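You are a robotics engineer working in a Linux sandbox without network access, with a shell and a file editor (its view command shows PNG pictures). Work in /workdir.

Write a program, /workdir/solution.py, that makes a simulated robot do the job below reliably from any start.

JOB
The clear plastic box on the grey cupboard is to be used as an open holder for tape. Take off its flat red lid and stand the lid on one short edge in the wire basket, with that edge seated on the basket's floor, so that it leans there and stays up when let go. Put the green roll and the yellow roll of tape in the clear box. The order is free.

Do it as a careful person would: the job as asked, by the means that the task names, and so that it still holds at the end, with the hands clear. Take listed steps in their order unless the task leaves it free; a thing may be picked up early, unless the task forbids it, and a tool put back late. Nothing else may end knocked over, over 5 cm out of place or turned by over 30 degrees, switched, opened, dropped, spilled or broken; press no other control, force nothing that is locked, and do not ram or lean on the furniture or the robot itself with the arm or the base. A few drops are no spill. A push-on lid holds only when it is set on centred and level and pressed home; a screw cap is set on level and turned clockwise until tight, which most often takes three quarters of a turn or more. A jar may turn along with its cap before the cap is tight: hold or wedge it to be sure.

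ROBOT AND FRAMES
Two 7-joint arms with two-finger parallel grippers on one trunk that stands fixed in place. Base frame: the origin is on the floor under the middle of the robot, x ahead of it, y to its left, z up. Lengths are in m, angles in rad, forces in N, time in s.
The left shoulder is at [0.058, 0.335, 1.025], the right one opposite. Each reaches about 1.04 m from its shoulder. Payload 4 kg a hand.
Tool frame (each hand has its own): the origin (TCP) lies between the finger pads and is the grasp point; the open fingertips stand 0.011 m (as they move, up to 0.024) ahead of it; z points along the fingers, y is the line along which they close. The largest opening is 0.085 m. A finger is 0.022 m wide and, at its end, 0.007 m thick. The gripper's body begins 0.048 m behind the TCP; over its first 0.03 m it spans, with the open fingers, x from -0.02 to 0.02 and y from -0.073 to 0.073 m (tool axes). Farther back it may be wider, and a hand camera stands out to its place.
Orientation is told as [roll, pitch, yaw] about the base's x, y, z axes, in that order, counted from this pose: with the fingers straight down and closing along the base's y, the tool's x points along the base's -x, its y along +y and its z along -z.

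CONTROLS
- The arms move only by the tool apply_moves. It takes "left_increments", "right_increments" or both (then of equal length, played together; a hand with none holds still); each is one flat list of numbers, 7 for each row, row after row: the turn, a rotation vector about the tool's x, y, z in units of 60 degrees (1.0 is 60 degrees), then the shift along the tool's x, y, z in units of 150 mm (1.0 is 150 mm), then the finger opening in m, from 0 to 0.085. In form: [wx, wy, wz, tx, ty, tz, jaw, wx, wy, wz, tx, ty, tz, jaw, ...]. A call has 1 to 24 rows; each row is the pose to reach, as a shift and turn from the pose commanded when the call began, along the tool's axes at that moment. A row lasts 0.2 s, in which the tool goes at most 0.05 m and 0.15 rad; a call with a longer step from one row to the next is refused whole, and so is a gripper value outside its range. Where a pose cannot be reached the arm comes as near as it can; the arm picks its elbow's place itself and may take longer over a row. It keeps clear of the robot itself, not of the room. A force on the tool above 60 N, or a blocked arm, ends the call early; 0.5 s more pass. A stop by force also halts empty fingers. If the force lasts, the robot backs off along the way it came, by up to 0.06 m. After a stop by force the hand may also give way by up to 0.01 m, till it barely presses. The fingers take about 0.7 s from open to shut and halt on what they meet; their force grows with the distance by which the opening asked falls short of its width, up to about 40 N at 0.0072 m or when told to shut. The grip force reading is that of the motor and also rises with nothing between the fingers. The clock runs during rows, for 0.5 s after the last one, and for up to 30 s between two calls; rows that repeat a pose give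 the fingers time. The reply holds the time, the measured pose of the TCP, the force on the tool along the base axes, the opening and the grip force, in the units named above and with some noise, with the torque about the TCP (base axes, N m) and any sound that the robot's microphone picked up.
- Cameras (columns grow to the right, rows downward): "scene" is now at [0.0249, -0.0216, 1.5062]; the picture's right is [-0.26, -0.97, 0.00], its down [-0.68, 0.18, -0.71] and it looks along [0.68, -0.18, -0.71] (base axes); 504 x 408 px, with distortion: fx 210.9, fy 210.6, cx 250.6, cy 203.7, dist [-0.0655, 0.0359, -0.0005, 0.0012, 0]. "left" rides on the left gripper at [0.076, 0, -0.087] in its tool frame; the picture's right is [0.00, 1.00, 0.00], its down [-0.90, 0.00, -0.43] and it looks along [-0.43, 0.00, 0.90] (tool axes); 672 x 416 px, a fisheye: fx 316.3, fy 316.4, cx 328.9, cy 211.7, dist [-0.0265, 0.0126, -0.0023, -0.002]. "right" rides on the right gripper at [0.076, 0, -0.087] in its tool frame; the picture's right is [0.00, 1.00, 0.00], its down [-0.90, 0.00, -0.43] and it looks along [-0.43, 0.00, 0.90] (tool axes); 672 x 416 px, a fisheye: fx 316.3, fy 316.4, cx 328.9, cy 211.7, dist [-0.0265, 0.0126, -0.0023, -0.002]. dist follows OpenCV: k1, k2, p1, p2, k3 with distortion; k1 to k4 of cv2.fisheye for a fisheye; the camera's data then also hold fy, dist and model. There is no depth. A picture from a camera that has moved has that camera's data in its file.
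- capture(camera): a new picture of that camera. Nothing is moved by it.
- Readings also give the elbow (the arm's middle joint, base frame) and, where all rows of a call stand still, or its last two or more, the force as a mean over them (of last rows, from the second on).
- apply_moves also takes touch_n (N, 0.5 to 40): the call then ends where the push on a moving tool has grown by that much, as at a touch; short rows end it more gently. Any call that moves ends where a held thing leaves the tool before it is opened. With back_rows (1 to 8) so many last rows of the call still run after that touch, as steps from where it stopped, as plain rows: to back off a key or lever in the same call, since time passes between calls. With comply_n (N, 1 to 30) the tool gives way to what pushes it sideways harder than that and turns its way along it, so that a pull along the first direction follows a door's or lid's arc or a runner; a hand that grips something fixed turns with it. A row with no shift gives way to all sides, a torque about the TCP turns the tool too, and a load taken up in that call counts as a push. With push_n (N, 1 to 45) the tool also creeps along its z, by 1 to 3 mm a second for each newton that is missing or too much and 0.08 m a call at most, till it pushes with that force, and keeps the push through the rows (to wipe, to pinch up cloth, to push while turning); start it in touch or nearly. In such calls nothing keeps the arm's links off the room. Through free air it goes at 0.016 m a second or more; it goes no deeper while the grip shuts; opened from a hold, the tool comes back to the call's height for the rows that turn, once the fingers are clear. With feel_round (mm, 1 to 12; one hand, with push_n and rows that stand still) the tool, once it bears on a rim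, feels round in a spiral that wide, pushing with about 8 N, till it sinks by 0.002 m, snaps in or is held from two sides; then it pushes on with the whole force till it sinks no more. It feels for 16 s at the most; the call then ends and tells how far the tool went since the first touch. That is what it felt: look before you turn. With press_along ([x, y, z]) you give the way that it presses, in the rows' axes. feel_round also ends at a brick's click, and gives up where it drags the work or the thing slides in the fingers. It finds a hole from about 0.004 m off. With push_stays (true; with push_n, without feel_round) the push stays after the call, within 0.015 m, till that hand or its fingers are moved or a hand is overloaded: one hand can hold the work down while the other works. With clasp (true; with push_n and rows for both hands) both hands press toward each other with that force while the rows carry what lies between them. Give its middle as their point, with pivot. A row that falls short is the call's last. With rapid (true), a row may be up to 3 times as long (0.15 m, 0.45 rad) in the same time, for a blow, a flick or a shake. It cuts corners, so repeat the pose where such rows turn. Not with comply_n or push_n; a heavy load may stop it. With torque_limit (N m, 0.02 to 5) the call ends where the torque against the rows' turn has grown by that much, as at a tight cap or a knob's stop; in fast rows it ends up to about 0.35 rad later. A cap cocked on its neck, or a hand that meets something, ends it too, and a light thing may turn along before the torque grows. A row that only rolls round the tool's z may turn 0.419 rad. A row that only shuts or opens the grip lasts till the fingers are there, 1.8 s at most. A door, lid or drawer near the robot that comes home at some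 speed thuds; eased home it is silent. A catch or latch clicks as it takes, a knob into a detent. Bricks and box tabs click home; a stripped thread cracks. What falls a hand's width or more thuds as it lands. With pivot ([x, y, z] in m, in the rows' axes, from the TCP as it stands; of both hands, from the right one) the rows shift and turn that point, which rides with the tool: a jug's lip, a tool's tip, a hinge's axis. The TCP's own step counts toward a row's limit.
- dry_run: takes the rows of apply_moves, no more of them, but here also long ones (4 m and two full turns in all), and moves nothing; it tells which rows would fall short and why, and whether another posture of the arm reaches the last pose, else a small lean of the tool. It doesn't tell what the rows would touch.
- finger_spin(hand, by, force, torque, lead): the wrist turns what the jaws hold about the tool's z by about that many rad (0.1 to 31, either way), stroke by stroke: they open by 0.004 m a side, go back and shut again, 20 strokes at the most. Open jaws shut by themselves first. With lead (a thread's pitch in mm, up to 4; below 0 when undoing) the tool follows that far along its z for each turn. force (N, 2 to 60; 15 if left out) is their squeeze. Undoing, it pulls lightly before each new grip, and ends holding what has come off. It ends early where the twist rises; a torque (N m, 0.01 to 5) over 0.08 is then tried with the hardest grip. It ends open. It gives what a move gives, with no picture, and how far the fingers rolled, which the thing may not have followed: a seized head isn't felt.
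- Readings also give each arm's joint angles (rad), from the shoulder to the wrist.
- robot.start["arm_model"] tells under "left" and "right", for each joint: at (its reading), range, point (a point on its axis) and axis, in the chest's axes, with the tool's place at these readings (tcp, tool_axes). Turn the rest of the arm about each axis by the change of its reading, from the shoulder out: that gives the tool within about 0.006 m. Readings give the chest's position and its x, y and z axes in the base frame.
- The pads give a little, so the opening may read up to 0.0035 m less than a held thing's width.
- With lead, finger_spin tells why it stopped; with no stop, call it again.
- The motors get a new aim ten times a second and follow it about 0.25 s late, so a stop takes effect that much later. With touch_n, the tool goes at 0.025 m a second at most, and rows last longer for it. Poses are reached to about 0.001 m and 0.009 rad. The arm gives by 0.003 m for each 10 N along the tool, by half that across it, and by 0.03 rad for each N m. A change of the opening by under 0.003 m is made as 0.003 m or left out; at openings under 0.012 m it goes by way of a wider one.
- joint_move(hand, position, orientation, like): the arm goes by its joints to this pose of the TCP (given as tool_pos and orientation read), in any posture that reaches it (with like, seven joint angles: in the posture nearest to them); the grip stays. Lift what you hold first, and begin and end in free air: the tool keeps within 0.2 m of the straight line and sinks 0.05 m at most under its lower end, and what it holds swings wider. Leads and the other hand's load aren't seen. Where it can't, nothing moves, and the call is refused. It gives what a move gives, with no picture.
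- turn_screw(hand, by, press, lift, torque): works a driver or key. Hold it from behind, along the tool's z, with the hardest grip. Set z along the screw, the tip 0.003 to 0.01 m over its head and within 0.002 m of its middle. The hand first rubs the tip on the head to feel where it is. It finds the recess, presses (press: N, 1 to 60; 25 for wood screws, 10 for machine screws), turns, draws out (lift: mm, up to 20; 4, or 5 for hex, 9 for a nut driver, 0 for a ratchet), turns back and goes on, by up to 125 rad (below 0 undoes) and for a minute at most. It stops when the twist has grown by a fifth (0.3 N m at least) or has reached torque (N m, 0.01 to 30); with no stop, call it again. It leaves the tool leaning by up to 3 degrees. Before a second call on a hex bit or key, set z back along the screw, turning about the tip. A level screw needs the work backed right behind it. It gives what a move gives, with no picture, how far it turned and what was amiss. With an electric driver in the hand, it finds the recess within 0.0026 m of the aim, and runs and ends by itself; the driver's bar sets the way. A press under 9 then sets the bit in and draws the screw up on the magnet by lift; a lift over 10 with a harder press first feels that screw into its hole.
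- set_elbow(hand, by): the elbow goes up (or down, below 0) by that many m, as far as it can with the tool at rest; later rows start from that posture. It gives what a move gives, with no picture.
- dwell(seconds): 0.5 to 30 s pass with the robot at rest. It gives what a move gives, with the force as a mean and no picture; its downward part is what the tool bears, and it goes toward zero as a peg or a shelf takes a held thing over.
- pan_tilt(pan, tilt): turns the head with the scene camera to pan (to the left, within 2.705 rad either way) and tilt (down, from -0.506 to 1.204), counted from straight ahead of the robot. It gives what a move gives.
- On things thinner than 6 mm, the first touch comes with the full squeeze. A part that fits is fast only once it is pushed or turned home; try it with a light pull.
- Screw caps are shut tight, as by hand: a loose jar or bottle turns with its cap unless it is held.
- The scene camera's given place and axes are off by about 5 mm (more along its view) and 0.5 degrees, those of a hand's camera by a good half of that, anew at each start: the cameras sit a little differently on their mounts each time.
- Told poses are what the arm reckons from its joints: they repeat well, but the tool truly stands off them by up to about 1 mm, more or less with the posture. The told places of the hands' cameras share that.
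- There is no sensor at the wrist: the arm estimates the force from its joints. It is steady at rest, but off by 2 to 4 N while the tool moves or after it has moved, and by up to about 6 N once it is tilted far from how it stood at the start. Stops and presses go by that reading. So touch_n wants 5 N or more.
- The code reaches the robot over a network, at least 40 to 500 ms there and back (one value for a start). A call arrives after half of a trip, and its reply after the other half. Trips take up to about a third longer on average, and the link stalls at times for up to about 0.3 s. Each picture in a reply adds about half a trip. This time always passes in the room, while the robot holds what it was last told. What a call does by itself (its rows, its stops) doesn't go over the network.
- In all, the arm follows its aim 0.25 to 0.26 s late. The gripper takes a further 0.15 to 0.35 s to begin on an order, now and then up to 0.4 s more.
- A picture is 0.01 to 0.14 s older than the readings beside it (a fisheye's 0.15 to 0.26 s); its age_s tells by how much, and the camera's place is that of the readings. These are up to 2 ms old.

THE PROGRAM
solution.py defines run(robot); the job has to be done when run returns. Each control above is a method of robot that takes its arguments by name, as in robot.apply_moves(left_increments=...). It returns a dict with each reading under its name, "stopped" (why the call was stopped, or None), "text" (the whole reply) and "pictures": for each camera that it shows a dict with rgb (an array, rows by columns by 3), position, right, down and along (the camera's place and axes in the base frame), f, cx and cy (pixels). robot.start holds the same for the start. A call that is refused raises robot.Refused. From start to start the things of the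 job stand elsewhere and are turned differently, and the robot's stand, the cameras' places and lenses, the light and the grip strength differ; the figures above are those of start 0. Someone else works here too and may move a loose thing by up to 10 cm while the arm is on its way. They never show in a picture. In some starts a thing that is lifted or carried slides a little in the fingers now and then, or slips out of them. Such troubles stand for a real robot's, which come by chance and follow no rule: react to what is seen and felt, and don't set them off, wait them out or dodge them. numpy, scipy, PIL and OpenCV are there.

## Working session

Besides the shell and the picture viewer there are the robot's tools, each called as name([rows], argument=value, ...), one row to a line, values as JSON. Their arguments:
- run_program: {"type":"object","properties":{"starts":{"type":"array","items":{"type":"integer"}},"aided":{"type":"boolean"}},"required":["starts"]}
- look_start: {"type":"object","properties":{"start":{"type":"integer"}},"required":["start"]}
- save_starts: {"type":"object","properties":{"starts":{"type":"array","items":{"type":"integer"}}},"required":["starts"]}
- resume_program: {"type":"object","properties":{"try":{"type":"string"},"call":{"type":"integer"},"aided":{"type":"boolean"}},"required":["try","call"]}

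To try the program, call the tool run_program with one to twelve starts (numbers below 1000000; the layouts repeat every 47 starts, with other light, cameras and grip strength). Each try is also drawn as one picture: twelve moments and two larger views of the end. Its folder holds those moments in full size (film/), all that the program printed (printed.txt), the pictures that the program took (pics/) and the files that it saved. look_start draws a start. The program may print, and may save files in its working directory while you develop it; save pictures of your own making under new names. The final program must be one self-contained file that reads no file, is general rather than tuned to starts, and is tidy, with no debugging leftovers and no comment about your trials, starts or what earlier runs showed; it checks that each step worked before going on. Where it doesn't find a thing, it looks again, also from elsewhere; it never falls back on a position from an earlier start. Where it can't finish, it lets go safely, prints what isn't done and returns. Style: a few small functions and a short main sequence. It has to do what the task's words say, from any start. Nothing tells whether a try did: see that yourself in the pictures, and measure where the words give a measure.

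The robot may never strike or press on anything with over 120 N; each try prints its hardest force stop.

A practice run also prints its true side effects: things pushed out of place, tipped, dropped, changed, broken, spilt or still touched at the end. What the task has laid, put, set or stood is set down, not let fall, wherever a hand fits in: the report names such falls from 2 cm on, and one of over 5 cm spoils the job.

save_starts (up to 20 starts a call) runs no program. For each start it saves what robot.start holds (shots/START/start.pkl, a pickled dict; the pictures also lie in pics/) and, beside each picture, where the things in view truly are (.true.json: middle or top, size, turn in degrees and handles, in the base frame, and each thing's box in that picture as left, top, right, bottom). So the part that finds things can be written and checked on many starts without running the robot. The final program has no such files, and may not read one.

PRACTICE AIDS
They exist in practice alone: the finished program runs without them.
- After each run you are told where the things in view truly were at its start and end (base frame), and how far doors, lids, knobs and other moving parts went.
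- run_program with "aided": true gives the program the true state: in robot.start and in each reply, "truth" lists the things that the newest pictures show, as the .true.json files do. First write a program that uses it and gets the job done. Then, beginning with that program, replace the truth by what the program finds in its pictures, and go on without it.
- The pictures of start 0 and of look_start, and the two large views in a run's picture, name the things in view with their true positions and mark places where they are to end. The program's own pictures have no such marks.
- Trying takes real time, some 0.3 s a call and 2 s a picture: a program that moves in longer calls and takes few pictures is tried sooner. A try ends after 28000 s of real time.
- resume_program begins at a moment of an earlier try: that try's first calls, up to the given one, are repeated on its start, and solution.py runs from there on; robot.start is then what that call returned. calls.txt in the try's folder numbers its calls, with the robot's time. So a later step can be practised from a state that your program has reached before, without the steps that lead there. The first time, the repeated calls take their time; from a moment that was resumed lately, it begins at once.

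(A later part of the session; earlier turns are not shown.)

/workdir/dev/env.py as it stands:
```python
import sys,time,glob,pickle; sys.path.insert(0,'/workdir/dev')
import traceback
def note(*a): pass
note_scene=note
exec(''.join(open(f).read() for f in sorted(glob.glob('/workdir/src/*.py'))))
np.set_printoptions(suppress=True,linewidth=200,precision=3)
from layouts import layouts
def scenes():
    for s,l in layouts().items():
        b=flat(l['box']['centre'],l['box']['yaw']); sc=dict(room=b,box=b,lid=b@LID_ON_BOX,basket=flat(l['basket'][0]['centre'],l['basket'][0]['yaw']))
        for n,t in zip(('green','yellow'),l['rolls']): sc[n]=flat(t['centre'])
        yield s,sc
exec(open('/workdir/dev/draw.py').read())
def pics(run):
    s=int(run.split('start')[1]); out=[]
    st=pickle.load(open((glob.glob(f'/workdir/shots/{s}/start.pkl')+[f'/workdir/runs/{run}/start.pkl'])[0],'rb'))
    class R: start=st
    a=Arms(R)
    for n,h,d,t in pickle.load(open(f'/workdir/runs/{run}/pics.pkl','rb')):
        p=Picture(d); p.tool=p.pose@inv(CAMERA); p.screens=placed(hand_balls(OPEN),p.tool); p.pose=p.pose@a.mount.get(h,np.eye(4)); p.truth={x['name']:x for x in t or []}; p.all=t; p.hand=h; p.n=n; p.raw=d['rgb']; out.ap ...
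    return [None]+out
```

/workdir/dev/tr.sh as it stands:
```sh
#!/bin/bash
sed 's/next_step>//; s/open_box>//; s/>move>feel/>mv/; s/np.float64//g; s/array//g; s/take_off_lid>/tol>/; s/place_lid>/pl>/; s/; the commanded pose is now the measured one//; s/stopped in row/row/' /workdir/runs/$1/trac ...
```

run_program(starts=[1,2,8,11,15,17,18,27], aided=true)

```text
start 1: the program ran to its end; ended at 527 s after 290 calls; force stops 0; side effects: none; picture: runs/047_start1/film.png
truly, at the start (base frame, m): store box middle [0.623, 0.523, 0.83], turned 90.0 degrees; lid middle [0.623, 0.523, 0.859], turned 90.0 degrees; wire basket middle [0.757, 0.665, 0.83], turned -176.0 degrees; insulating tape middle [0.438, 0.591, 0.809], turned -157.0 degrees; insulating tape middle [0.583, 0.378, 0.809], turned -53.0 degrees; buffed ring middle [0.496, 0.635, 0.801], turned -160.0 degrees; buffed ring middle [0.507, 0.668, 0.801], turned 100.0 degrees; buffed ring middle [0.495, 0.703, 0.801], turned 0.0 degrees; cleaner timer dial middle [0.53, 0.833, 0.862], turned to 0.0 degrees (shut 0.0, open 150.0)
truly, at the end (base frame, m): store box middle [0.61, 0.51, 0.83], turned 69.0 degrees; lid middle [0.735, 0.653, 0.9], turned 123.0 degrees; wire basket middle [0.757, 0.664, 0.83], turned -175.0 degrees; insulating tape middle [0.624, 0.547, 0.813], turned -124.0 degrees; insulating tape middle [0.601, 0.478, 0.813], turned -128.0 degrees; buffed ring middle [0.496, 0.635, 0.801], turned -160.0 degrees; buffed ring middle [0.507, 0.668, 0.801], turned 100.0 degrees; buffed ring middle [0.495, 0.703, 0.801], turned 0.0 degrees; cleaner timer dial middle [0.53, 0.833, 0.862], turned to 0.0 degrees (shut 0.0, open 150.0); cleaner lid middle [0.621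, 0.873, 0.926], turned to -0.0 degrees (shut 0.0, open 105.0); cleaner start key middle [0.54, 0.905, 0.856], slid to -0.0 (shut 0.0, open 0.002); ultrasonic cleaner middle [0.613, 0.873, 0.861], turned -90.0 degrees
truly, parts that move: cleaner timer dial turns from 0 (shut) to 150 (open) degrees: 0 at the start, 0 to 0 on the way, 0 at the end; cleaner start key slides from 0 (shut) to 2 (open) mm: -0 at the start, -0 to -0 on the way, -0 at the end; cleaner lid turns from 0 (shut) to 105 (open) degrees: -0 at the start, -0 to -0 on the way, -0 at the end; right low cupboard door turns from 0 (shut) to 108 (open) degrees: 0 at the start, 0 to 0 on the way, 0 at the end
Trouble: there is no free viewpoint
Trouble: there is no free viewpoint
Trouble: there is no free viewpoint
Trouble: there is no free viewpoint
Trouble: there is no free viewpoint
Trouble: there is no free viewpoint
Trouble: there is no free viewpoint
Trouble: there is no free viewpoint
Trouble: the lid does not stay up
The job is done.

start 2: the program ran to its end; ended at 356 s after 186 calls; force stops 0; side effects: none; picture: runs/047_start2/film.png
truly, at the start (base frame, m): store box middle [0.777, -0.028, 0.83], turned 41.0 degrees; lid middle [0.777, -0.028, 0.859], turned 41.0 degrees; wire basket middle [0.961, 0.015, 0.83], turned 94.0 degrees; insulating tape middle [0.62, 0.018, 0.809], turned -17.0 degrees; insulating tape middle [0.538, -0.137, 0.809], turned -170.0 degrees
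truly, at the end (base frame, m): store box middle [0.776, -0.029, 0.83], turned 41.0 degrees; lid middle [0.953, -0.012, 0.9], turned -8.0 degrees; wire basket middle [0.96, 0.016, 0.83], turned 95.0 degrees; insulating tape middle [0.804, -0.002, 0.813], turned -60.0 degrees; insulating tape middle [0.748, -0.055, 0.813], turned 168.0 degrees; buffed ring middle [0.778, 0.141, 0.801], turned 151.0 degrees; buffed ring middle [0.811, 0.155, 0.801], turned 51.0 degrees; buffed ring middle [0.829, 0.187, 0.801], turned -49.0 degrees; cleaner timer dial middle [0.95, 0.246, 0.862], turned to 0.0 degrees (shut 0.0, open 150.0); cleaner lid middle [1.04, 0.203, 0.926], turned to -0.0 degrees (shut 0.0, open 105.0); ultrasonic cleaner middle [1.034, 0.209, 0.861], turned -139.0 degrees
truly, parts that move: cleaner timer dial turns from 0 (shut) to 150 (open) degrees: 0 at the start, 0 to 0 on the way, 0 at the end; cleaner lid turns from 0 (shut) to 105 (open) degrees: -0 at the start, -0 to -0 on the way, -0 at the end; right low cupboard door turns from 0 (shut) to 108 (open) degrees: 0 at the start, 0 to 0 on the way, 0 at the end; cleaner start key slides from 0 (shut) to 2 (open) mm: -0 at the start, -0 to -0 on the way, -0 at the end; top drawer slides from 0 (shut) to 315 (open) mm: 0 at the start, 0 to 0 on the way, 0 at the end
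The job is done.

start 8: the program ran to its end; ended at 545 s after 291 calls; force stops 0; side effects: none; picture: runs/047_start8/film.png
truly, at the start (base frame, m): store box middle [0.838, 0.06, 0.83], turned 50.0 degrees; lid middle [0.838, 0.06, 0.859], turned 50.0 degrees; wire basket middle [0.973, 0.013, 0.83], turned 5.0 degrees; insulating tape middle [0.746, 0.166, 0.809], turned 110.0 degrees; insulating tape middle [0.813, -0.119, 0.809], turned 161.0 degrees
truly, at the end (base frame, m): store box middle [0.814, 0.032, 0.83], turned 48.0 degrees; lid middle [0.941, 0.025, 0.9], turned 85.0 degrees; wire basket middle [0.971, 0.021, 0.83], turned 8.0 degrees; insulating tape middle [0.841, 0.058, 0.813], turned 97.0 degrees; insulating tape middle [0.791, 0.006, 0.813], turned 110.0 degrees; buffed ring middle [0.812, 0.228, 0.801], turned 160.0 degrees; buffed ring middle [0.842, 0.246, 0.801], turned 60.0 degrees; buffed ring middle [0.855, 0.281, 0.801], turned -40.0 degrees; cleaner timer dial middle [0.965, 0.359, 0.862], turned to 0.0 degrees (shut 0.0, open 150.0); cleaner lid middle [1.061, 0.331, 0.926], turned to -0.0 degrees (shut 0.0, open 105.0); ultrasonic cleaner middle [1.054, 0.336, 0.861], turned -130.0 degrees; cleaner start key middle [1.019, 0.407, 0.856], slid to -0.0 (shut 0.0, open 0.002)
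truly, parts that move: cleaner timer dial turns from 0 (shut) to 150 (open) degrees: 0 at the start, 0 to 0 on the way, 0 at the end; cleaner lid turns from 0 (shut) to 105 (open) degrees: -0 at the start, -0 to -0 on the way, -0 at the end; right low cupboard door turns from 0 (shut) to 108 (open) degrees: 0 at the start, 0 to 0 on the way, 0 at the end; cleaner start key slides from 0 (shut) to 2 (open) mm: -0 at the start, -0 to -0 on the way, -0 at the end; top drawer slides from 0 (shut) to 315 (open) mm: 0 at the start, 0 to 0 on the way, 0 at the end
The job is done.

start 11: the program ran to its end; ended at 426 s after 224 calls; force stops 0; side effects: none; picture: runs/047_start11/film.png
truly, at the start (base frame, m): store box middle [0.806, -0.094, 0.83], turned 42.0 degrees; lid middle [0.806, -0.094, 0.859], turned 42.0 degrees; wire basket middle [0.896, 0.031, 0.83], turned -138.0 degrees; insulating tape middle [0.772, 0.129, 0.809], turned -172.0 degrees; insulating tape middle [0.678, -0.194, 0.809], turned -137.0 degrees
truly, at the end (base frame, m): store box middle [0.805, -0.093, 0.83], turned 42.0 degrees; lid middle [0.869, 0.022, 0.9], turned -60.0 degrees; wire basket middle [0.895, 0.033, 0.83], turned -138.0 degrees; insulating tape middle [0.835, -0.069, 0.813], turned 132.0 degrees; insulating tape middle [0.779, -0.121, 0.813], turned 104.0 degrees; buffed ring middle [0.804, 0.076, 0.801], turned 152.0 degrees; buffed ring middle [0.837, 0.089, 0.801], turned 52.0 degrees; buffed ring middle [0.854, 0.122, 0.801], turned -48.0 degrees; cleaner timer dial middle [0.974, 0.183, 0.862], turned to 0.0 degrees (shut 0.0, open 150.0); cleaner lid middle [1.065, 0.142, 0.926], turned to -0.0 degrees (shut 0.0, open 105.0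); cleaner start key middle [1.034, 0.224, 0.856], slid to -0.0 (shut 0.0, open 0.002); ultrasonic cleaner middle [1.059, 0.148, 0.861], turned -138.0 degrees
truly, parts that move: cleaner timer dial turns from 0 (shut) to 150 (open) degrees: 0 at the start, 0 to 0 on the way, 0 at the end; cleaner lid turns from 0 (shut) to 105 (open) degrees: -0 at the start, -0 to -0 on the way, -0 at the end; cleaner start key slides from 0 (shut) to 2 (open) mm: -0 at the start, -0 to -0 on the way, -0 at the end; right low cupboard door turns from 0 (shut) to 108 (open) degrees: 0 at the start, 0 to 0 on the way, 0 at the end
The job is done.

start 15: the program ran to its end; ended at 510 s after 269 calls; force stops 0; side effects: none; picture: runs/047_start15/film.png
truly, at the start (base frame, m): store box middle [0.798, 0.026, 0.83], turned 46.0 degrees; lid middle [0.798, 0.026, 0.859], turned 46.0 degrees; wire basket middle [0.871, 0.351, 0.83], turned -111.0 degrees; insulating tape middle [0.615, -0.087, 0.809], turned -133.0 degrees; insulating tape middle [0.705, 0.12, 0.809], turned -60.0 degrees
truly, at the end (base frame, m): store box middle [0.791, 0.028, 0.83], turned 49.0 degrees; lid middle [0.869, 0.38, 0.9], turned -8.0 degrees; wire basket middle [0.868, 0.35, 0.83], turned -111.0 degrees; insulating tape middle [0.817, 0.057, 0.813], turned -129.0 degrees; insulating tape middle [0.766, 0.001, 0.813], turned -105.0 degrees; buffed ring middle [0.784, 0.195, 0.801], turned 156.0 degrees; buffed ring middle [0.815, 0.211, 0.801], turned 56.0 degrees; buffed ring middle [0.83, 0.245, 0.801], turned -44.0 degrees; cleaner timer dial middle [0.945, 0.315, 0.862], turned to 0.0 degrees (shut 0.0, open 150.0); cleaner lid middle [1.039, 0.28,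 0.926], turned to -0.0 degrees (shut 0.0, open 105.0); ultrasonic cleaner middle [1.032, 0.286, 0.861], turned -134.0 degrees; cleaner start key middle [1.002, 0.36, 0.856], slid to -0.0 (shut 0.0, open 0.002)
truly, parts that move: cleaner lid turns from 0 (shut) to 105 (open) degrees: -0 at the start, -0 to -0 on the way, -0 at the end; cleaner timer dial turns from 0 (shut) to 150 (open) degrees: 0 at the start, 0 to 0 on the way, 0 at the end; cleaner start key slides from 0 (shut) to 2 (open) mm: -0 at the start, -0 to -0 on the way, -0 at the end; top drawer slides from 0 (shut) to 315 (open) mm: 0 at the start, 0 to 0 on the way, 0 at the end; right low cupboard door turns from 0 (shut) to 108 (open) degrees: 0 at the start, 0 to 0 on the way, 0 at the end
Trouble: the fingers missed the green roll
The job is done.

start 17: the program ran to its end; ended at 612 s after 303 calls; force stops 0; side effects: none; picture: runs/047_start17/film.png
truly, at the start (base frame, m): store box middle [0.752, -0.121, 0.83], turned 39.0 degrees; lid middle [0.752, -0.121, 0.859], turned 39.0 degrees; wire basket middle [0.98, -0.152, 0.83], turned -149.0 degrees; insulating tape middle [0.879, 0.001, 0.809], turned 139.0 degrees; insulating tape middle [0.599, -0.156, 0.809], turned -177.0 degrees
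truly, at the end (base frame, m): store box middle [0.752, -0.121, 0.83], turned 39.0 degrees; lid middle [0.951, -0.158, 0.901], turned -61.0 degrees; wire basket middle [0.98, -0.15, 0.83], turned -148.0 degrees; insulating tape middle [0.783, -0.099, 0.813], turned 155.0 degrees; insulating tape middle [0.723, -0.146, 0.813], turned 16.0 degrees; buffed ring middle [0.759, 0.049, 0.801], turned 149.0 degrees; buffed ring middle [0.792, 0.061, 0.801], turned 49.0 degrees; buffed ring middle [0.811, 0.092, 0.801], turned -51.0 degrees; cleaner timer dial middle [0.934, 0.147, 0.862], turned to 0.0 degrees (shut 0.0, open 150.0); cleaner lid middle [1.023, 0.1, 0.926], turned to -0.0 degrees (shut 0.0, open 105.0); cleaner start key middle [0.997, 0.184, 0.856], slid to -0.0 (shut 0.0, open 0.002); ultrasonic cleaner middle [1.018, 0.107, 0.861], turned -141.0 degrees
truly, parts that move: cleaner timer dial turns from 0 (shut) to 150 (open) degrees: 0 at the start, 0 to 0 on the way, 0 at the end; cleaner lid turns from 0 (shut) to 105 (open) degrees: -0 at the start, -0 to -0 on the way, -0 at the end; cleaner start key slides from 0 (shut) to 2 (open) mm: -0 at the start, -0 to -0 on the way, -0 at the end; right low cupboard door turns from 0 (shut) to 108 (open) degrees: 0 at the start, 0 to 0 on the way, 0 at the end
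Trouble: there is no free viewpoint
Trouble: the right hand did not get there: stopped in row 17 (right hand): the force on the tool changed by as much as was asked; the commanded pose now lies on the row's line, as far along as the tool got
Trouble: the right hand did not get there: stopped in row 4 (right hand): the held thing left the tool; the commanded pose is now the measured one
The job is done.

start 18: the program ran to its end; ended at 412 s after 215 calls; force stops 0; side effects: none; picture: runs/047_start18/film.png
truly, at the start (base frame, m): store box middle [0.813, 0.024, 0.83], turned 50.0 degrees; lid middle [0.813, 0.024, 0.859], turned 50.0 degrees; wire basket middle [0.93, -0.053, 0.83], turned -146.0 degrees; insulating tape middle [0.559, 0.006, 0.809], turned -45.0 degrees; insulating tape middle [0.78, -0.156, 0.809], turned -16.0 degrees
truly, at the end (base frame, m): store box middle [0.787, -0.004, 0.83], turned 49.0 degrees; lid middle [0.902, -0.061, 0.901], turned -61.0 degrees; wire basket middle [0.93, -0.051, 0.83], turned -146.0 degrees; insulating tape middle [0.808, 0.018, 0.813], turned -85.0 degrees; insulating tape middle [0.763, -0.034, 0.813], turned -98.0 degrees; buffed ring middle [0.789, 0.192, 0.801], turned 160.0 degrees; buffed ring middle [0.819, 0.209, 0.801], turned 60.0 degrees; buffed ring middle [0.832, 0.244, 0.801], turned -40.0 degrees; cleaner timer dial middle [0.943, 0.32, 0.862], turned to 0.0 degrees (shut 0.0, open 150.0); cleaner lid middle [1.039, 0.291, 0.926], turned to -0.0 degrees (shut 0.0, open 105.0); cleaner start key middle [0.998, 0.368, 0.856], slid to -0.0 (shut 0.0, open 0.002); ultrasonic cleaner middle [1.032, 0.297, 0.861], turned -130.0 degrees
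truly, parts that move: cleaner lid turns from 0 (shut) to 105 (open) degrees: -0 at the start, -0 to -0 on the way, -0 at the end; cleaner timer dial turns from 0 (shut) to 150 (open) degrees: 0 at the start, 0 to 0 on the way, 0 at the end; cleaner start key slides from 0 (shut) to 2 (open) mm: -0 at the start, -0 to -0 on the way, -0 at the end; right low cupboard door turns from 0 (shut) to 108 (open) degrees: 0 at the start, 0 to 0 on the way, 0 at the end; top drawer slides from 0 (shut) to 315 (open) mm: 0 at the start, 0 to 0 on the way, 0 at the end
Trouble: the right hand did not get there: stopped in row 17 (right hand): the force on the tool changed by as much as was asked; the commanded pose now lies on the row's line, as far along as the tool got
The job is done.

start 27: the program ran to its end; ended at 492 s after 261 calls; force stops 0; side effects: none; picture: runs/047_start27/film.png
truly, at the start (base frame, m): store box middle [0.789, 0.114, 0.83], turned 51.0 degrees; lid middle [0.789, 0.114, 0.859], turned 51.0 degrees; wire basket middle [0.701, 0.223, 0.83], turned 119.0 degrees; insulating tape middle [0.77, 0.393, 0.809], turned -53.0 degrees; insulating tape middle [0.686, -0.07, 0.809], turned 34.0 degrees
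truly, at the end (base frame, m): store box middle [0.789, 0.115, 0.83], turned 51.0 degrees; lid middle [0.702, 0.197, 0.9], turned 10.0 degrees; wire basket middle [0.699, 0.223, 0.83], turned 119.0 degrees; insulating tape middle [0.814, 0.144, 0.813], turned -5.0 degrees; insulating tape middle [0.764, 0.086, 0.813], turned -65.0 degrees; buffed ring middle [0.76, 0.281, 0.801], turned 161.0 degrees; buffed ring middle [0.79, 0.3, 0.801], turned 61.0 degrees; buffed ring middle [0.801, 0.335, 0.801], turned -39.0 degrees; cleaner timer dial middle [0.91, 0.414, 0.862], turned to 0.0 degrees (shut 0.0, open 150.0); cleaner lid middle [1.007, 0.388, 0.926], turned to -0.0 degrees (shut 0.0, open 105.0); ultrasonic cleaner middle [1.0, 0.393, 0.861], turned -129.0 degrees; cleaner start key middle [0.963, 0.464, 0.856], slid to -0.0 (shut 0.0, open 0.002)
truly, parts that move: cleaner timer dial turns from 0 (shut) to 150 (open) degrees: 0 at the start, 0 to 0 on the way, 0 at the end; cleaner lid turns from 0 (shut) to 105 (open) degrees: -0 at the start, -0 to -0 on the way, -0 at the end; cleaner start key slides from 0 (shut) to 2 (open) mm: -0 at the start, -0 to -0 on the way, -0 at the end; top drawer slides from 0 (shut) to 315 (open) mm: 0 at the start, 0 to 0 on the way, 0 at the end; right low cupboard door turns from 0 (shut) to 108 (open) degrees: 0 at the start, 0 to 0 on the way, 0 at the end; left low cupboard door turns from 0 (shut) to 108 (open) degrees: 0 at the start, 0 to 0 on the way, 0 at the end
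Trouble: the right hand did not get there: stopped in row 18 (right hand): the force on the tool changed by as much as was asked; the commanded pose now lies on the row's line, as far along as the tool got
Trouble: the right hand did not get there: stopped in row 9 (right hand): the held thing left the tool; the commanded pose is now the measured one
The job is done.
```

```bash
cd /workdir && python dev/sum.py 047
```

```text
047_start1 y/l b0 shove box left touch6.4 PEEL(0,T,-14N,0.017) PEEL(-0.001,T,-2N,0.017) g1/2 g2/2 g1/1 !!there is no free viewpoint !!there is no free viewpoint !!there is no free viewpoint !!there is no free viewpoint !!there is no free viewpoint !!there is no free viewpoint !!there is no free viewpoint !!there is no free viewpoint !!the lid does not stay up g/l b1 y/l b6
047_start2 touch5.9 PEEL(0,T,-1N,0.017) g1/1 g1/1 g1/0 g1/0 s[38,-13,19,-121,8,-11] o[38,-13,18,-122,9,-9] g/r b4 y/l b2
047_start8 touch4.4 PEEL(0,T,-1N,0.017) g0/2 g3/2 g4/3 g4/1 g7/6 s[43,-1,37,-116,7,-5] g8/7 g5/3 s[39,-5,18,-123,7,-8] o[40,-5,18,-123,7,-8] g/l b6 y/r b0 y/r b0 y/l b3
047_start11 y/r b0 touch6.8 PEEL(0,T,-2N,0.017) g3/3 g3/1 g1/1 g1/1 s[37,-14,20,-121,8,-12] o[37,-13,19,-122,9,-10] g/r b0 y/r b4
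047_start15 g/l b0 touch6.3 PEEL(0,T,-0N,0.017) g1/2 g4/1 g5/1 g2/0 g2/0 s[39,-13,20,-121,8,-11] o[39,-14,19,-122,10,-9] g/l !!the fingers missed the green roll g/l b2 y/l b3
047_start17 y/l b0 touch6.8 PEEL(0,T,-14N,0.017) PEEL(-0.001,T,-3N,0.017) g1/1 g2/1 g2/2 g0/1 s[39,-13,18,-121,8,-10] o[40,-12,18,-121,8,-10] !!there is no free viewpoint g/r STOP@168:move_roll>pick_roll>move:the force on the tool change !!the right hand did not get there: stopped in row 17 (right hand): the force on t g/r STOP@198:move_roll>carry>move:the held thing left the tool !!the right hand did not get there: stopped in row 4 (right hand): the held thing  g/l b2 y/r b1
047_start18 touch5.5 PEEL(0,T,-1N,0.017) g1/1 g2/3 g1/1 g1/1 s[38,-13,18,-121,8,-10] o[39,-12,17,-121,8,-9] g/r STOP@125:move_roll>pick_roll>move:the force on the tool change !!the right hand did not get there: stopped in row 17 (right hand): the force on t g/r b4 y/r b2
047_start27 y/r STOP@23:move_roll>pick_roll>move:the force on the tool change !!the right hand did not get there: stopped in row 18 (right hand): the force on t y/r STOP@56:move_roll>carry>move:the held thing left the tool !!the right hand did not get there: stopped in row 9 (right hand): the held thing  touch5.4 PEEL(0,T,-11N,0.017) PEEL(-0.001,T,-6N,0.017) PEEL(-0.002,T,-5N,0.017) g4/1 g2/1 g12/7 g1/1 s[37,-13,18,-121,7,-11] o[36,-14,18,-122,10,-10] g/l b4 y/l b1
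```

```bash
cd /workdir && Q=1 dev/tr.sh 047_start1 200 | grep -B9 -m1 "no free view"; Q=1 dev/tr.sh 047_start1 200 | grep SCENE | head -4; echo; Q=1 dev/tr.sh 047_start17 200 | grep -B7 -m1 "no free view"; echo; dev/tr.sh 047_start8 170 | grep -A60 -m1 "sight_basket" | grep -v "picture " | head -64
```

```text
156 t299.9 pl>rest>rise>mv right p[0.4966,0.3756,1.1041] F[2.3,1.1,-3.0] w0.0853 g0.2 q[1.1,0.8,0.2,1.6,-3.0,0.8,1.4]
157 t302.9 pl>rest>swing right p[0.3622,0.3565,1.2408] F[3.2,0.2,-4.8] w0.0853 g0.1 q[1.0,0.5,0.1,1.6,-2.3,0.9,1.0]
158 t305.9 pl>rest>swing right p[0.2434,0.2568,1.2452] F[1.8,-0.1,-2.6] w0.0853 g0.1 q[0.9,0.3,0.1,1.6,-1.5,1.1,0.7]
159 t308.8 pl>rest>swing right p[0.2293,0.0909,1.1767] F[1.8,-0.9,-1.4] w0.0853 g0.0 q[0.8,0.0,0.1,1.7,-0.8,1.2,0.4]
160 t311.8 pl>rest>swing right p[0.3093,-0.1312,1.1636] F[0.0,0.8,-0.2] w0.0853 g0.0 q[0.6,-0.2,-0.0,1.7,-0.0,1.4,0.0]
161 t312.6 pl>sight_basket>carry>mv left p[0.5105,0.5053,0.9427] F[1.1,1.3,-2.5] w0.0164 g33.5 q[-1.2,1.0,-0.3,1.8,1.9,-1.4,1.2]
162 tNone pl>sight_basket>carry>can_go left every row is in reach
163 t317.3 pl>sight_basket>carry>mv left p[0.7163,0.5996,1.0526] F[-1.0,1.5,-2.1] w0.0164 g33.4 q[-0.5,1.3,-1.4,1.3,-0.7,-2.0,1.5]
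     = lid [0.728, 0.651, 1.001] y104.0 t82 [0.908, 1.093]
# TROUBLE there is no free viewpoint
# SCENE lid[0, 0, 68]y-0z1.00 box[0, 0, 0]y0z1.00 basket[143, -133, 0]y-86z1.00 green[69, 183, 0]y-45z1.00 yellow[-144, 38, 0]y62z1.00 missing 
# SCENE lid[1, -2, 68]y0z1.00 box[1, -2, 0]y0z1.00 basket[143, -134, 0]y-86z1.00 green[69, 182, 0]y85z1.00 yellow[-131, 179, 0]y-26z1.00 missing 
# SCENE lid[-11, 11, 67]y-21z1.00 box[-12, 11, 0]y-21z1.00 basket[142, -134, 0]y-87z1.00 green[69, 182, 0]y-42z1.00 yellow[-131, 179, 0]y-25z1.00 missing 
# SCENE box[-13, 14, 0]y-21z1.00 basket[142, -134, 0]y-87z1.00 green[69, 183, 0]y80z1.00 yellow[-131, 180, 0]y-25z1.00 lid[135, -106, 102]y38z0.22 missing 

137 t265.7 pl>stand_lid>mv right p[0.8525,-0.0983,0.9482] F[-2.1,2.7,2.7] w0.0604 g0.0 q[0.3,1.4,-1.0,1.0,-0.6,-1.6,1.3]
138 t267.2 pl>stand_lid>grip right p[0.8526,-0.0982,0.9482] F[-2.1,2.8,2.5] w0.0851 g0.0 q[0.3,1.4,-1.0,0.9,-0.6,-1.6,1.3]
# VIEW [-30.  65.   0.] -0.12 0.06
139 t269.1 survey>look_at>travel>rise>mv right p[0.8523,-0.0981,1.0817] F[-0.8,4.0,-2.9] w0.0851 g0.0 q[0.3,1.3,-1.1,0.9,-0.6,-1.6,1.5]
# VIEW [-20.    65.     0.05] -0.08 0.06
# VIEW [-10.  75.   0.] -0.24 0.05
# VIEW [-20.   65.    0.1] -0.08 0.06
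# TROUBLE there is no free viewpoint

92 t177.0 pl>sight_basket>carry>mv left p[0.7822,0.1244,0.9491] F[1.9,0.6,-2.4] w0.0167 g32.9
93 tNone pl>sight_basket>carry>can_go left every row is in reach
94 t180.2 pl>sight_basket>carry>mv left p[0.9246,0.0681,1.0465] F[0.8,1.0,-1.4] w0.0167 g32.9
     = lid [0.947, 0.016, 0.998] y80.0 t82 [0.906, 1.091]
# VIEW [20. 35.  0.] 2.641 0.06
95 t183.1 pl>sight_basket>look_at>travel>swing right p[0.5929,-0.3111,1.2479] F[0.8,0.6,-0.5] w0.0853 g0.1
     = lid [0.947, 0.016, 0.998] y83.0 t82 [0.906, 1.09]
96 t185.8 pl>sight_basket>look_at>travel>swing right p[0.761,-0.23,1.2483] F[0.3,-0.1,1.1] w0.0853 g0.0
97 t188.5 pl>sight_basket>look_at>travel>swing right p[0.8094,-0.1009,1.0714] F[0.9,0.3,0.2] w0.0853 g0.1
98 t189.9 pl>sight_basket>look_at>travel>mv right p[0.8093,-0.101,0.9812] F[0.1,0.1,0.5] w0.0853 g0.0
# fit follow 0.886 (([0.9387, 0.0124, 0.9972]), (83.4), ([ 0.98, -0.17,  0.13]))
# gauge [-3.7 -0.3 -0.   0.5 -0.  -1. ]
# fit sight_basket 2.114 (([0.971 , 0.0127, 0.8   ]), (5.5), ([0., 0., 1.]))
103 t198.5 pl>stand_lid>feel left p[0.921,0.0721,1.0028] F[2.0,0.3,-0.5] w0.0165 g33.0
     = lid [0.941, 0.024, 0.949] y63.0 t83 [0.86, 1.038]
104 t202.3 pl>stand_lid>feel left p[0.9197,0.0727,0.9732] F[0.7,1.6,2.0] w0.0165 g33.3 STOP row 15 (left hand): the force on the tool changed by as much as was asked; the
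     = lid [0.942, 0.025, 0.92] y70.0 t83 [0.831, 1.009]
     = lid [0.943, 0.024, 0.92] y67.0 t83 [0.831, 1.008]
# fit follow 0.789 (([0.9336, 0.0198, 0.9209]), (67.0), ([ 0.99, -0.09,  0.13]))
# gauge [-3.6  5.8 -0.6  0.5 -0.3 -5.7]
# INBASKET felt [  37.3  -13.2   42.8 -115.3    7.5  -11. ]
# INBASKET seen [  42.9   -1.    36.9 -115.8    7.3   -5.2]
109 t207.1 pl>stand_lid>feel left p[0.921,0.0722,1.0043] F[2.4,0.3,-1.3] w0.0165 g32.7
     = lid [0.943, 0.025, 0.95] y64.0 t83 [0.862, 1.039]
110 t208.5 pl>rest>rise>mv right p[0.8092,-0.1013,1.0714] F[-1.0,2.2,-1.6] w0.0853 g0.1
111 t211.3 pl>rest>swing right p[0.7622,-0.2296,1.2428] F[1.0,0.6,-0.4] w0.0853 g0.1
112 t214.0 pl>rest>swing right p[0.593,-0.3094,1.2452] F[1.0,0.8,1.5] w0.0853 g0.0
113 t216.7 pl>rest>swing right p[0.3754,-0.2832,1.1633] F[1.9,0.1,0.9] w0.0853 g0.1
114 t217.6 pl>sight_basket>carry>mv left p[0.922,0.0724,1.0023] F[1.7,0.1,-2.2] w0.0165 g33.3
     = lid [0.946, 0.026, 0.948] y67.0 t83 [0.86, 1.037]
115 tNone pl>sight_basket>carry>can_go left every row is in reach
116 t218.9 pl>sight_basket>carry>mv left p[0.9211,0.0716,1.0496] F[1.6,-0.8,-1.1] w0.0165 g33.1
     = lid [0.943, 0.025, 0.996] y65.0 t83 [0.907, 1.084]
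# VIEW [20. 35.  0.] 2.615 0.06
117 t221.7 pl>sight_basket>look_at>travel>swing right p[0.5925,-0.3144,1.2467] F[-0.5,-0.8,-1.6] w0.0853 g0.1
118 t224.4 pl>sight_basket>look_at>travel>swing right p[0.7596,-0.235,1.2477] F[0.1,0.2,-0.6] w0.0853 g0.0
119 t227.2 pl>sight_basket>look_at>travel>swing right p[0.8055,-0.0992,1.0714] F[0.2,0.7,-1.2] w0.0853 g0.1
120 t228.6 pl>sight_basket>look_at>travel>mv right p[0.8054,-0.0985,0.982] F[-0.1,0.8,0.0] w0.0853 g0.1
# fit follow 0.882 (([0.9349, 0.0211, 0.9945]), (63.4), ([ 0.99, -0.07,  0.12]))
# gauge [-5.3  6.  -2.1  0.7 -1.2 -6.5]
# fit sight_basket 2.301 (([0.971 , 0.0127, 0.8   ]), (5.5), ([0., 0., 1.]))
125 t237.4 pl>stand_lid>feel left p[0.9202,0.0729,1.0039] F[2.4,0.1,-0.5] w0.0165 g32.6
     = lid [0.942, 0.024, 0.952] y77.0 t83 [0.862, 1.043]
126 t242.0 pl>stand_lid>feel left p[0.9167,0.0741,0.9586] F[2.5,0.0,0.2] w0.0165 g32.5
     = lid [0.941, 0.026, 0.907] y78.0 t82 [0.816, 0.998]
127 t246.4 pl>stand_lid>feel left p[0.9126,0.0691,0.9514] F[2.8,1.1,-0.9] w0.0165 g33.4 STOP row 19 (left hand): the force on the tool changed by as much as was asked; th
     = lid [0.941, 0.024, 0.9] y85.0 t83 [0.809, 0.991]
     = wire basket [0.971, 0.02, 0.83] y8.0 t0 [0.8, 0.86]
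# fit follow 0.786 (([0.9335, 0.0197, 0.9018]), (85.8), ([ 0.98, -0.13,  0.13]))
# gauge [-0.6  5.1  0.1  0.  -0.2 -3.3]
# INBASKET felt [  33.9  -12.7   20.6 -123.3    7.4  -11. ]
# INBASKET seen [  39.3   -4.7   18.2 -123.3    7.2   -7.7]
132 t251.3 pl>stand_lid>grip left p[0.9126,0.0701,0.9514] F[2.9,1.2,-1.8] w0.0216 g0.1
```

```bash
cd /workdir && cat dev/t9.py; for s in 27 17; do dev/tr.sh 047_start$s 150 | awk '/touch_box/{f=1} f; /box_tipped>grip right.*w0.08/{if(f)exit}'; echo; done
```

```text
exec(open('/workdir/dev/env.py').read())
import re
for d in sorted(sum((glob.glob(f'/workdir/runs/{a}*') for a in sys.argv[1:]),[])):
    fits=[]; out=[]
    for l in open(d+'/trace.txt'):
        l=l.replace('np.float64','').replace('array','')
        m=re.search(r'= lid (\[.*?\]) y(\S+) t(\d+)',l)
        if m: c=np.array(eval(m[1])); yaw=float(m[2]); t=float(m[3])
        if l.startswith('# fit follow'): fits.append(eval(l[l.index('('):]))
        if l.startswith('# open'):
            ang=np.degrees(np.arcsin(float(l.split()[2]))); yaw=yaw if -90<yaw<135 else yaw+180
            T=pose(c)@turn('zx',yaw,t)@shift(z=0.0085)
            nom=flat(fits[-2][0],fits[-2][1])@shift(0,-0.038)@turn('x',ang)@shift(0,0.038)@LID_ON_BOX
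            out.append(f"\n   nominal{apply(inv(T),nom[:3,3]).round(4)*1e3} y{fits[-2][1]-yaw:.1f} close{apply(inv(T),fits[-1][0]).round(4)*1e3} y{fits[-1][1]-yaw:.1f}")
        m=re.search(r'peel_off>grip left p(\[.*?\]).* w(\S+)',l)
        if m and float(m[2])<0.025:
            T2=pose(c)@turn('zx',yaw,t)@shift(z=0.0085); p=apply(inv(T2),eval(m[1])); out.append(f"depth {49-1e3*(p[1]-tip(0.017)):.1f} z{1e3*p[2]+8.5:.1f}")
        if l.startswith('# PEEL'): out.append('→'+l.split()[5][:5])
    print(d[-11:],*out)
93 t174.5 tol>touch_box>mv left p[0.7353,0.1243,0.8844] F[0.5,5.0,2.0] w0.03 g0.1
94 t177.6 tol>touch_box>feel left p[0.7426,0.1186,0.8823] F[-4.5,6.7,3.1] w0.0304 g0.4
     = store box [0.8, 0.105, 0.839] y50.0 t15 [0.798, 0.88]
     = lid [0.805, 0.1, 0.867] y50.0 t15 [0.846, 0.888]
95 t180.8 tol>touch_box>feel left p[0.7481,0.1137,0.8806] F[-0.5,4.9,2.6] w0.0304 g0.0 STOP row 13 (left hand): the force on the tool changed by as mu
     = store box [0.805, 0.099, 0.839] y49.0 t15 [0.798, 0.88]
     = lid [0.811, 0.094, 0.867] y49.0 t15 [0.846, 0.888]
# EV touch5.4
96 t182.4 tol>touch_box>mv left p[0.7358,0.1243,0.8849] F[2.7,3.6,1.1] w0.03 g0.1
97 t183.5 tol>peel_off>mv left p[0.7459,0.1164,0.8855] F[1.6,3.7,0.9] w0.03 g0.0
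98 t185.1 tol>peel_off>grip left p[0.7453,0.1163,0.8853] F[1.5,4.1,1.0] w0.0168 g42.7
99 t187.9 tol>peel_off>feel left p[0.749,0.1141,0.9087] F[1.7,6.3,-9.8] w0.0168 g42.5 X{'heard': 'pop'}
     = store box [0.809, 0.098, 0.856] y50.0 t16 [0.814, 0.898]
     = lid [0.816, 0.092, 0.889] y50.0 t16 [0.867, 0.912]
# PEEL 0 0.028 True -10.744 0.017
100 t190.4 tol>peel_off>feel left p[0.746,0.116,0.8924] F[1.7,5.7,8.5] w0.0168 g42.9
     = store box [0.806, 0.099, 0.84] y50.0 t16 [0.798, 0.883]
     = lid [0.813, 0.093, 0.874] y50.0 t16 [0.851, 0.896]
101 t191.8 tol>peel_off>grip left p[0.7447,0.1159,0.8857] F[3.1,4.8,2.7] w0.0307 g1.0
     = store box [0.806, 0.099, 0.844] y50.0 t16 [0.802, 0.887]
102 t192.6 tol>peel_off>mv left p[0.7442,0.1174,0.8856] F[3.0,4.8,2.2] w0.0307 g0.5
103 t194.2 tol>peel_off>grip left p[0.7454,0.1171,0.8904] F[2.7,4.8,7.1] w0.0168 g42.4
     = store box [0.806, 0.099, 0.842] y50.0 t16 [0.799, 0.885]
     = lid [0.813, 0.094, 0.872] y49.0 t15 [0.851, 0.893]
104 t196.9 tol>peel_off>feel left p[0.7484,0.1145,0.9137] F[2.8,4.8,0.6] w0.0168 g42.6
     = store box [0.806, 0.099, 0.844] y50.0 t16 [0.801, 0.887]
     = lid [0.816, 0.092, 0.895] y49.0 t15 [0.873, 0.916]
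# PEEL -0.001 0.028 True -6.253 0.017
105 t199.5 tol>peel_off>feel left p[0.7452,0.1176,0.8889] F[3.0,3.9,3.3] w0.0168 g42.5
     = store box [0.806, 0.099, 0.841] y50.0 t16 [0.797, 0.885]
     = lid [0.814, 0.094, 0.874] y50.0 t10 [0.857, 0.892]
106 t200.9 tol>peel_off>grip left p[0.744,0.1177,0.8855] F[2.7,3.4,0.9] w0.0297 g0.4
     = store box [0.806, 0.099, 0.843] y50.0 t16 [0.798, 0.888]
     = lid [0.813, 0.095, 0.874] y50.0 t14 [0.853, 0.895]
107 t201.6 tol>peel_off>mv left p[0.7437,0.1185,0.8857] F[2.4,3.3,0.8] w0.0297 g0.5
     = lid [0.812, 0.095, 0.872] y50.0 t16 [0.847, 0.896]
108 t203.0 tol>peel_off>grip left p[0.7447,0.1179,0.8898] F[2.1,3.5,4.3] w0.0168 g42.9
     = store box [0.806, 0.099, 0.841] y50.0 t16 [0.796, 0.886]
     = lid [0.813, 0.095, 0.872] y49.0 t13 [0.852, 0.892]
109 t205.8 tol>peel_off>feel left p[0.7474,0.1147,0.9139] F[2.9,4.7,-0.5] w0.0168 g43.2
     = store box [0.806, 0.099, 0.843] y50.0 t16 [0.798, 0.887]
     = lid [0.816, 0.091, 0.896] y49.0 t14 [0.875, 0.916]
# PEEL -0.002 0.028 True -4.668 0.017
110 t207.5 tol>peel_off>mv left p[0.7477,0.115,0.9389] F[2.7,3.9,0.6] w0.0168 g42.8
     = lid [0.817, 0.092, 0.921] y49.0 t14 [0.9, 0.942]
111 t209.5 tol>box_tipped>feel right p[0.7574,0.0727,0.8252] F[1.9,-1.5,-0.3] w0.0766 g38.8
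     = store box [0.789, 0.115, 0.838] y51.0 t2 [0.804, 0.871]
112 t210.4 tol>box_tipped>feel right p[0.7573,0.0726,0.8221] F[1.1,-1.4,0.6] w0.0766 g38.6
     = store box [0.789, 0.115, 0.835] y51.0 t2 [0.801, 0.868]
113 t211.8 tol>box_tipped>grip right p[0.7573,0.0726,0.8223] F[1.5,-1.8,0.2] w0.0851 g0.0

65 t129.8 tol>touch_box>mv left p[0.6982,-0.0951,0.88] F[-6.2,-3.9,1.7] w0.0304 g0.1
66 t133.1 tol>touch_box>feel left p[0.7048,-0.103,0.8778] F[-9.9,-1.0,2.1] w0.0304 g0.3
     = store box [0.759, -0.13, 0.837] y38.0 t12 [0.798, 0.876]
     = lid [0.763, -0.135, 0.866] y38.0 t12 [0.847, 0.884]
67 t135.6 tol>touch_box>feel left p[0.7075,-0.1066,0.8773] F[-8.4,-2.6,2.4] w0.0304 g0.1 STOP row 9 (left hand): the force on the tool changed by as m
     = store box [0.762, -0.134, 0.837] y38.0 t12 [0.798, 0.876]
     = lid [0.765, -0.139, 0.866] y38.0 t12 [0.847, 0.884]
# EV touch6.8
68 t137.0 tol>touch_box>mv left p[0.6991,-0.0949,0.8805] F[-7.2,-2.6,1.5] w0.0304 g0.2
69 t138.3 tol>peel_off>mv left p[0.7045,-0.1025,0.8795] F[-8.1,-2.9,1.7] w0.0304 g0.0
70 t139.9 tol>peel_off>grip left p[0.7044,-0.1025,0.8803] F[-7.9,-3.4,3.0] w0.0168 g31.8
71 t142.8 tol>peel_off>feel left p[0.7068,-0.1042,0.901] F[-5.7,-0.9,-11.1] w0.0172 g31.9 X{'heard': 'pop'}
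     = store box [0.764, -0.134, 0.85] y38.0 t12 [0.809, 0.89]
     = lid [0.768, -0.14, 0.884] y38.0 t14 [0.863, 0.905]
# PEEL 0 0.028 True -13.913 0.017
72 t145.4 tol>peel_off>feel left p[0.7044,-0.1029,0.8877] F[-9.0,-2.0,8.9] w0.0168 g31.3
     = store box [0.761, -0.134, 0.837] y38.0 t11 [0.798, 0.876]
     = lid [0.766, -0.139, 0.872] y38.0 t13 [0.852, 0.891]
73 t146.9 tol>peel_off>grip left p[0.7048,-0.102,0.8798] F[-7.4,-3.7,0.8] w0.0297 g0.0
     = lid [0.765, -0.139, 0.868] y38.0 t12 [0.849, 0.886]
74 t147.8 tol>peel_off>mv left p[0.7039,-0.1006,0.8808] F[-6.7,-4.1,0.8] w0.0297 g0.1
75 t149.2 tol>peel_off>grip left p[0.7034,-0.1012,0.8817] F[-6.2,-3.7,3.5] w0.0168 g32.4
76 t152.1 tol>peel_off>feel left p[0.7065,-0.1039,0.909] F[-6.0,-3.1,0.1] w0.0168 g32.2
     = lid [0.768, -0.142, 0.894] y38.0 t12 [0.875, 0.912]
# PEEL -0.001 0.028 True -3.397 0.017
77 t153.7 tol>peel_off>mv left p[0.7058,-0.1041,0.9332] F[-6.1,-4.0,-0.2] w0.0168 g32.0
     = lid [0.767, -0.142, 0.918] y38.0 t12 [0.899, 0.936]
78 t155.4 tol>box_tipped>feel right p[0.7113,-0.1544,0.8256] F[-2.7,-1.3,4.6] w0.0775 g31.9
     = store box [0.752, -0.121, 0.834] y39.0 t0 [0.804, 0.865]
79 t156.4 tol>box_tipped>feel right p[0.7112,-0.1544,0.8227] F[-2.8,-0.3,3.8] w0.0775 g31.6
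     = store box [0.752, -0.121, 0.832] y39.0 t0 [0.801, 0.863]
80 t157.7 tol>box_tipped>grip right p[0.7113,-0.1543,0.8229] F[-3.5,-1.1,4.9] w0.0851 g0.1
```

```bash
cd /workdir && python dev/t9.py 044 045 046 047 | tr -d '\n' | sed 's/\(.._start\|_start\)/\n&/g' | sed 's/  */ /g' | cut -c1-170; echo; grep -h "EV touch" runs/04[4-7]*/trace.txt | tr '\n' ' ' | sed 's/# EV //g'
```

```text
/0
44_start0 nominal[-1.3 1.2 -0.2] y0.5 close[ 2.3 0.3 -1.4] y0.8 depth 4.4 z-0.1 →-2.740
44_start27 nominal[-0.2 -0.9 0.6] y0.4 close[ 1.4 -2.1 -0.2] y-0.1 depth 5.8 z0.4 →-1.58/0
44_start3 nominal[-1.7 -1. 1.3] y-0.7 close[ 1.5 -2.2 -0.7] y-0.4 depth 4.3 z-0.8 →-0.990
45_start10 nominal[0.3 0.3 0. ] y-0.1 close[ 2. -0.8 -0.9] y0.5 depth 4.5 z0.8 →-1.410
45_start12 nominal[0.5 0.2 0.1] y0.2 close[ 1.4 -0.1 -2. ] y-0.4 depth 4.0 z-0.0 →-0.190
45_start13 nominal[-0.3 -1.4 -0.6] y0.6 close[ 0.4 -0.7 0.4] y0.0 depth 5.2 z-0.5 →0.064/0
45_start9 nominal[ 0.3 1.2 -0.1] y-0.2 close[ 2.1 2.1 -0.7] y0.2 depth 4.2 z-0.5 →-1.330
46_start10 nominal[-0.6 1.3 -0.2] y-0.1 close[ 1.6 -1.5 -0.9] y-0.1 depth 5.0 z0.2 →-2.620
46_start12 nominal[0.6 0.3 0. ] y0.2 close[ 1.6 -0.3 -1.7] y-0.2 depth 4.2 z-0.4 →-0.790
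46_start14 nominal[-0.1 -0.2 0.1] y0.1 close[ 1.2 -0.6 -0.7] y-0.4 depth 4.8 z-0.2 →1.051/0
46_start9 nominal[ 0.9 2. -0.3] y-0.2 close[ 2.7 1.4 -0.6] y-0.2 depth 4.8 z-0.3 →-1.81/0
47_start1 nominal[-0.6 -0.2 0.2] y-0.1 close[ 1.1 -2.3 -2. ] y-0.3 depth 5.9 z0.5 →-14.2 depth 3.7 z-1.3 →-1.650
47_start11 nominal[0.4 0.3 0. ] y0.3 close[ 1.4 -0.6 0.1] y0.1 depth 4.5 z0.6 →-2.220
47_start15 nominal[-1.3 -0.7 0.3] y0.1 close[ 1.2 -2.6 -1.1] y0.1 depth 4.9 z0.5 →-0.010
47_start17 nominal[-0.8 0.4 0. ] y-0.3 close[ 1.2 -1.7 -0.2] y0.0 depth 5.8 z0.3 →-13.9 depth 4.3 z-0.7 →-3.390
47_start18 nominal[-0.2 0. 0.1] y-0.3 close[ 1.3 -1.8 -2.3] y-0.2 depth 3.4 z-0.5 →-0.57/0
47_start2 nominal[ 0.8 1. -0.1] y0.2 close[ 2.6 0.6 -1.1] y0.3 depth 4.7 z-0.2 →-0.750
47_start27 nominal[-0.6 -1.6 0.7] y0.4 close[ 1.3 -2.7 0.3] y-0.1 depth 6.7 z1.1 →-10.7 depth 4.2 z-2.8 →-6.25 depth 4.8 z-1.2 →-4.66/0
47_start8 nominal[-0.7 -1.8 0.5] y0.4 close[ 2.3 -4.5 -1.9] y0.4 depth 3.4 z-0.3 →-0.95

touch7.9 touch4.5 touch5.4 touch6.7 touch5.3 touch5.6 touch7.0 touch7.5 touch5.6 touch6.0 touch8.3 touch6.4 touch6.8 touch6.3 touch6.8 touch5.5 touch5.9 touch5.4 touch4.4 
```

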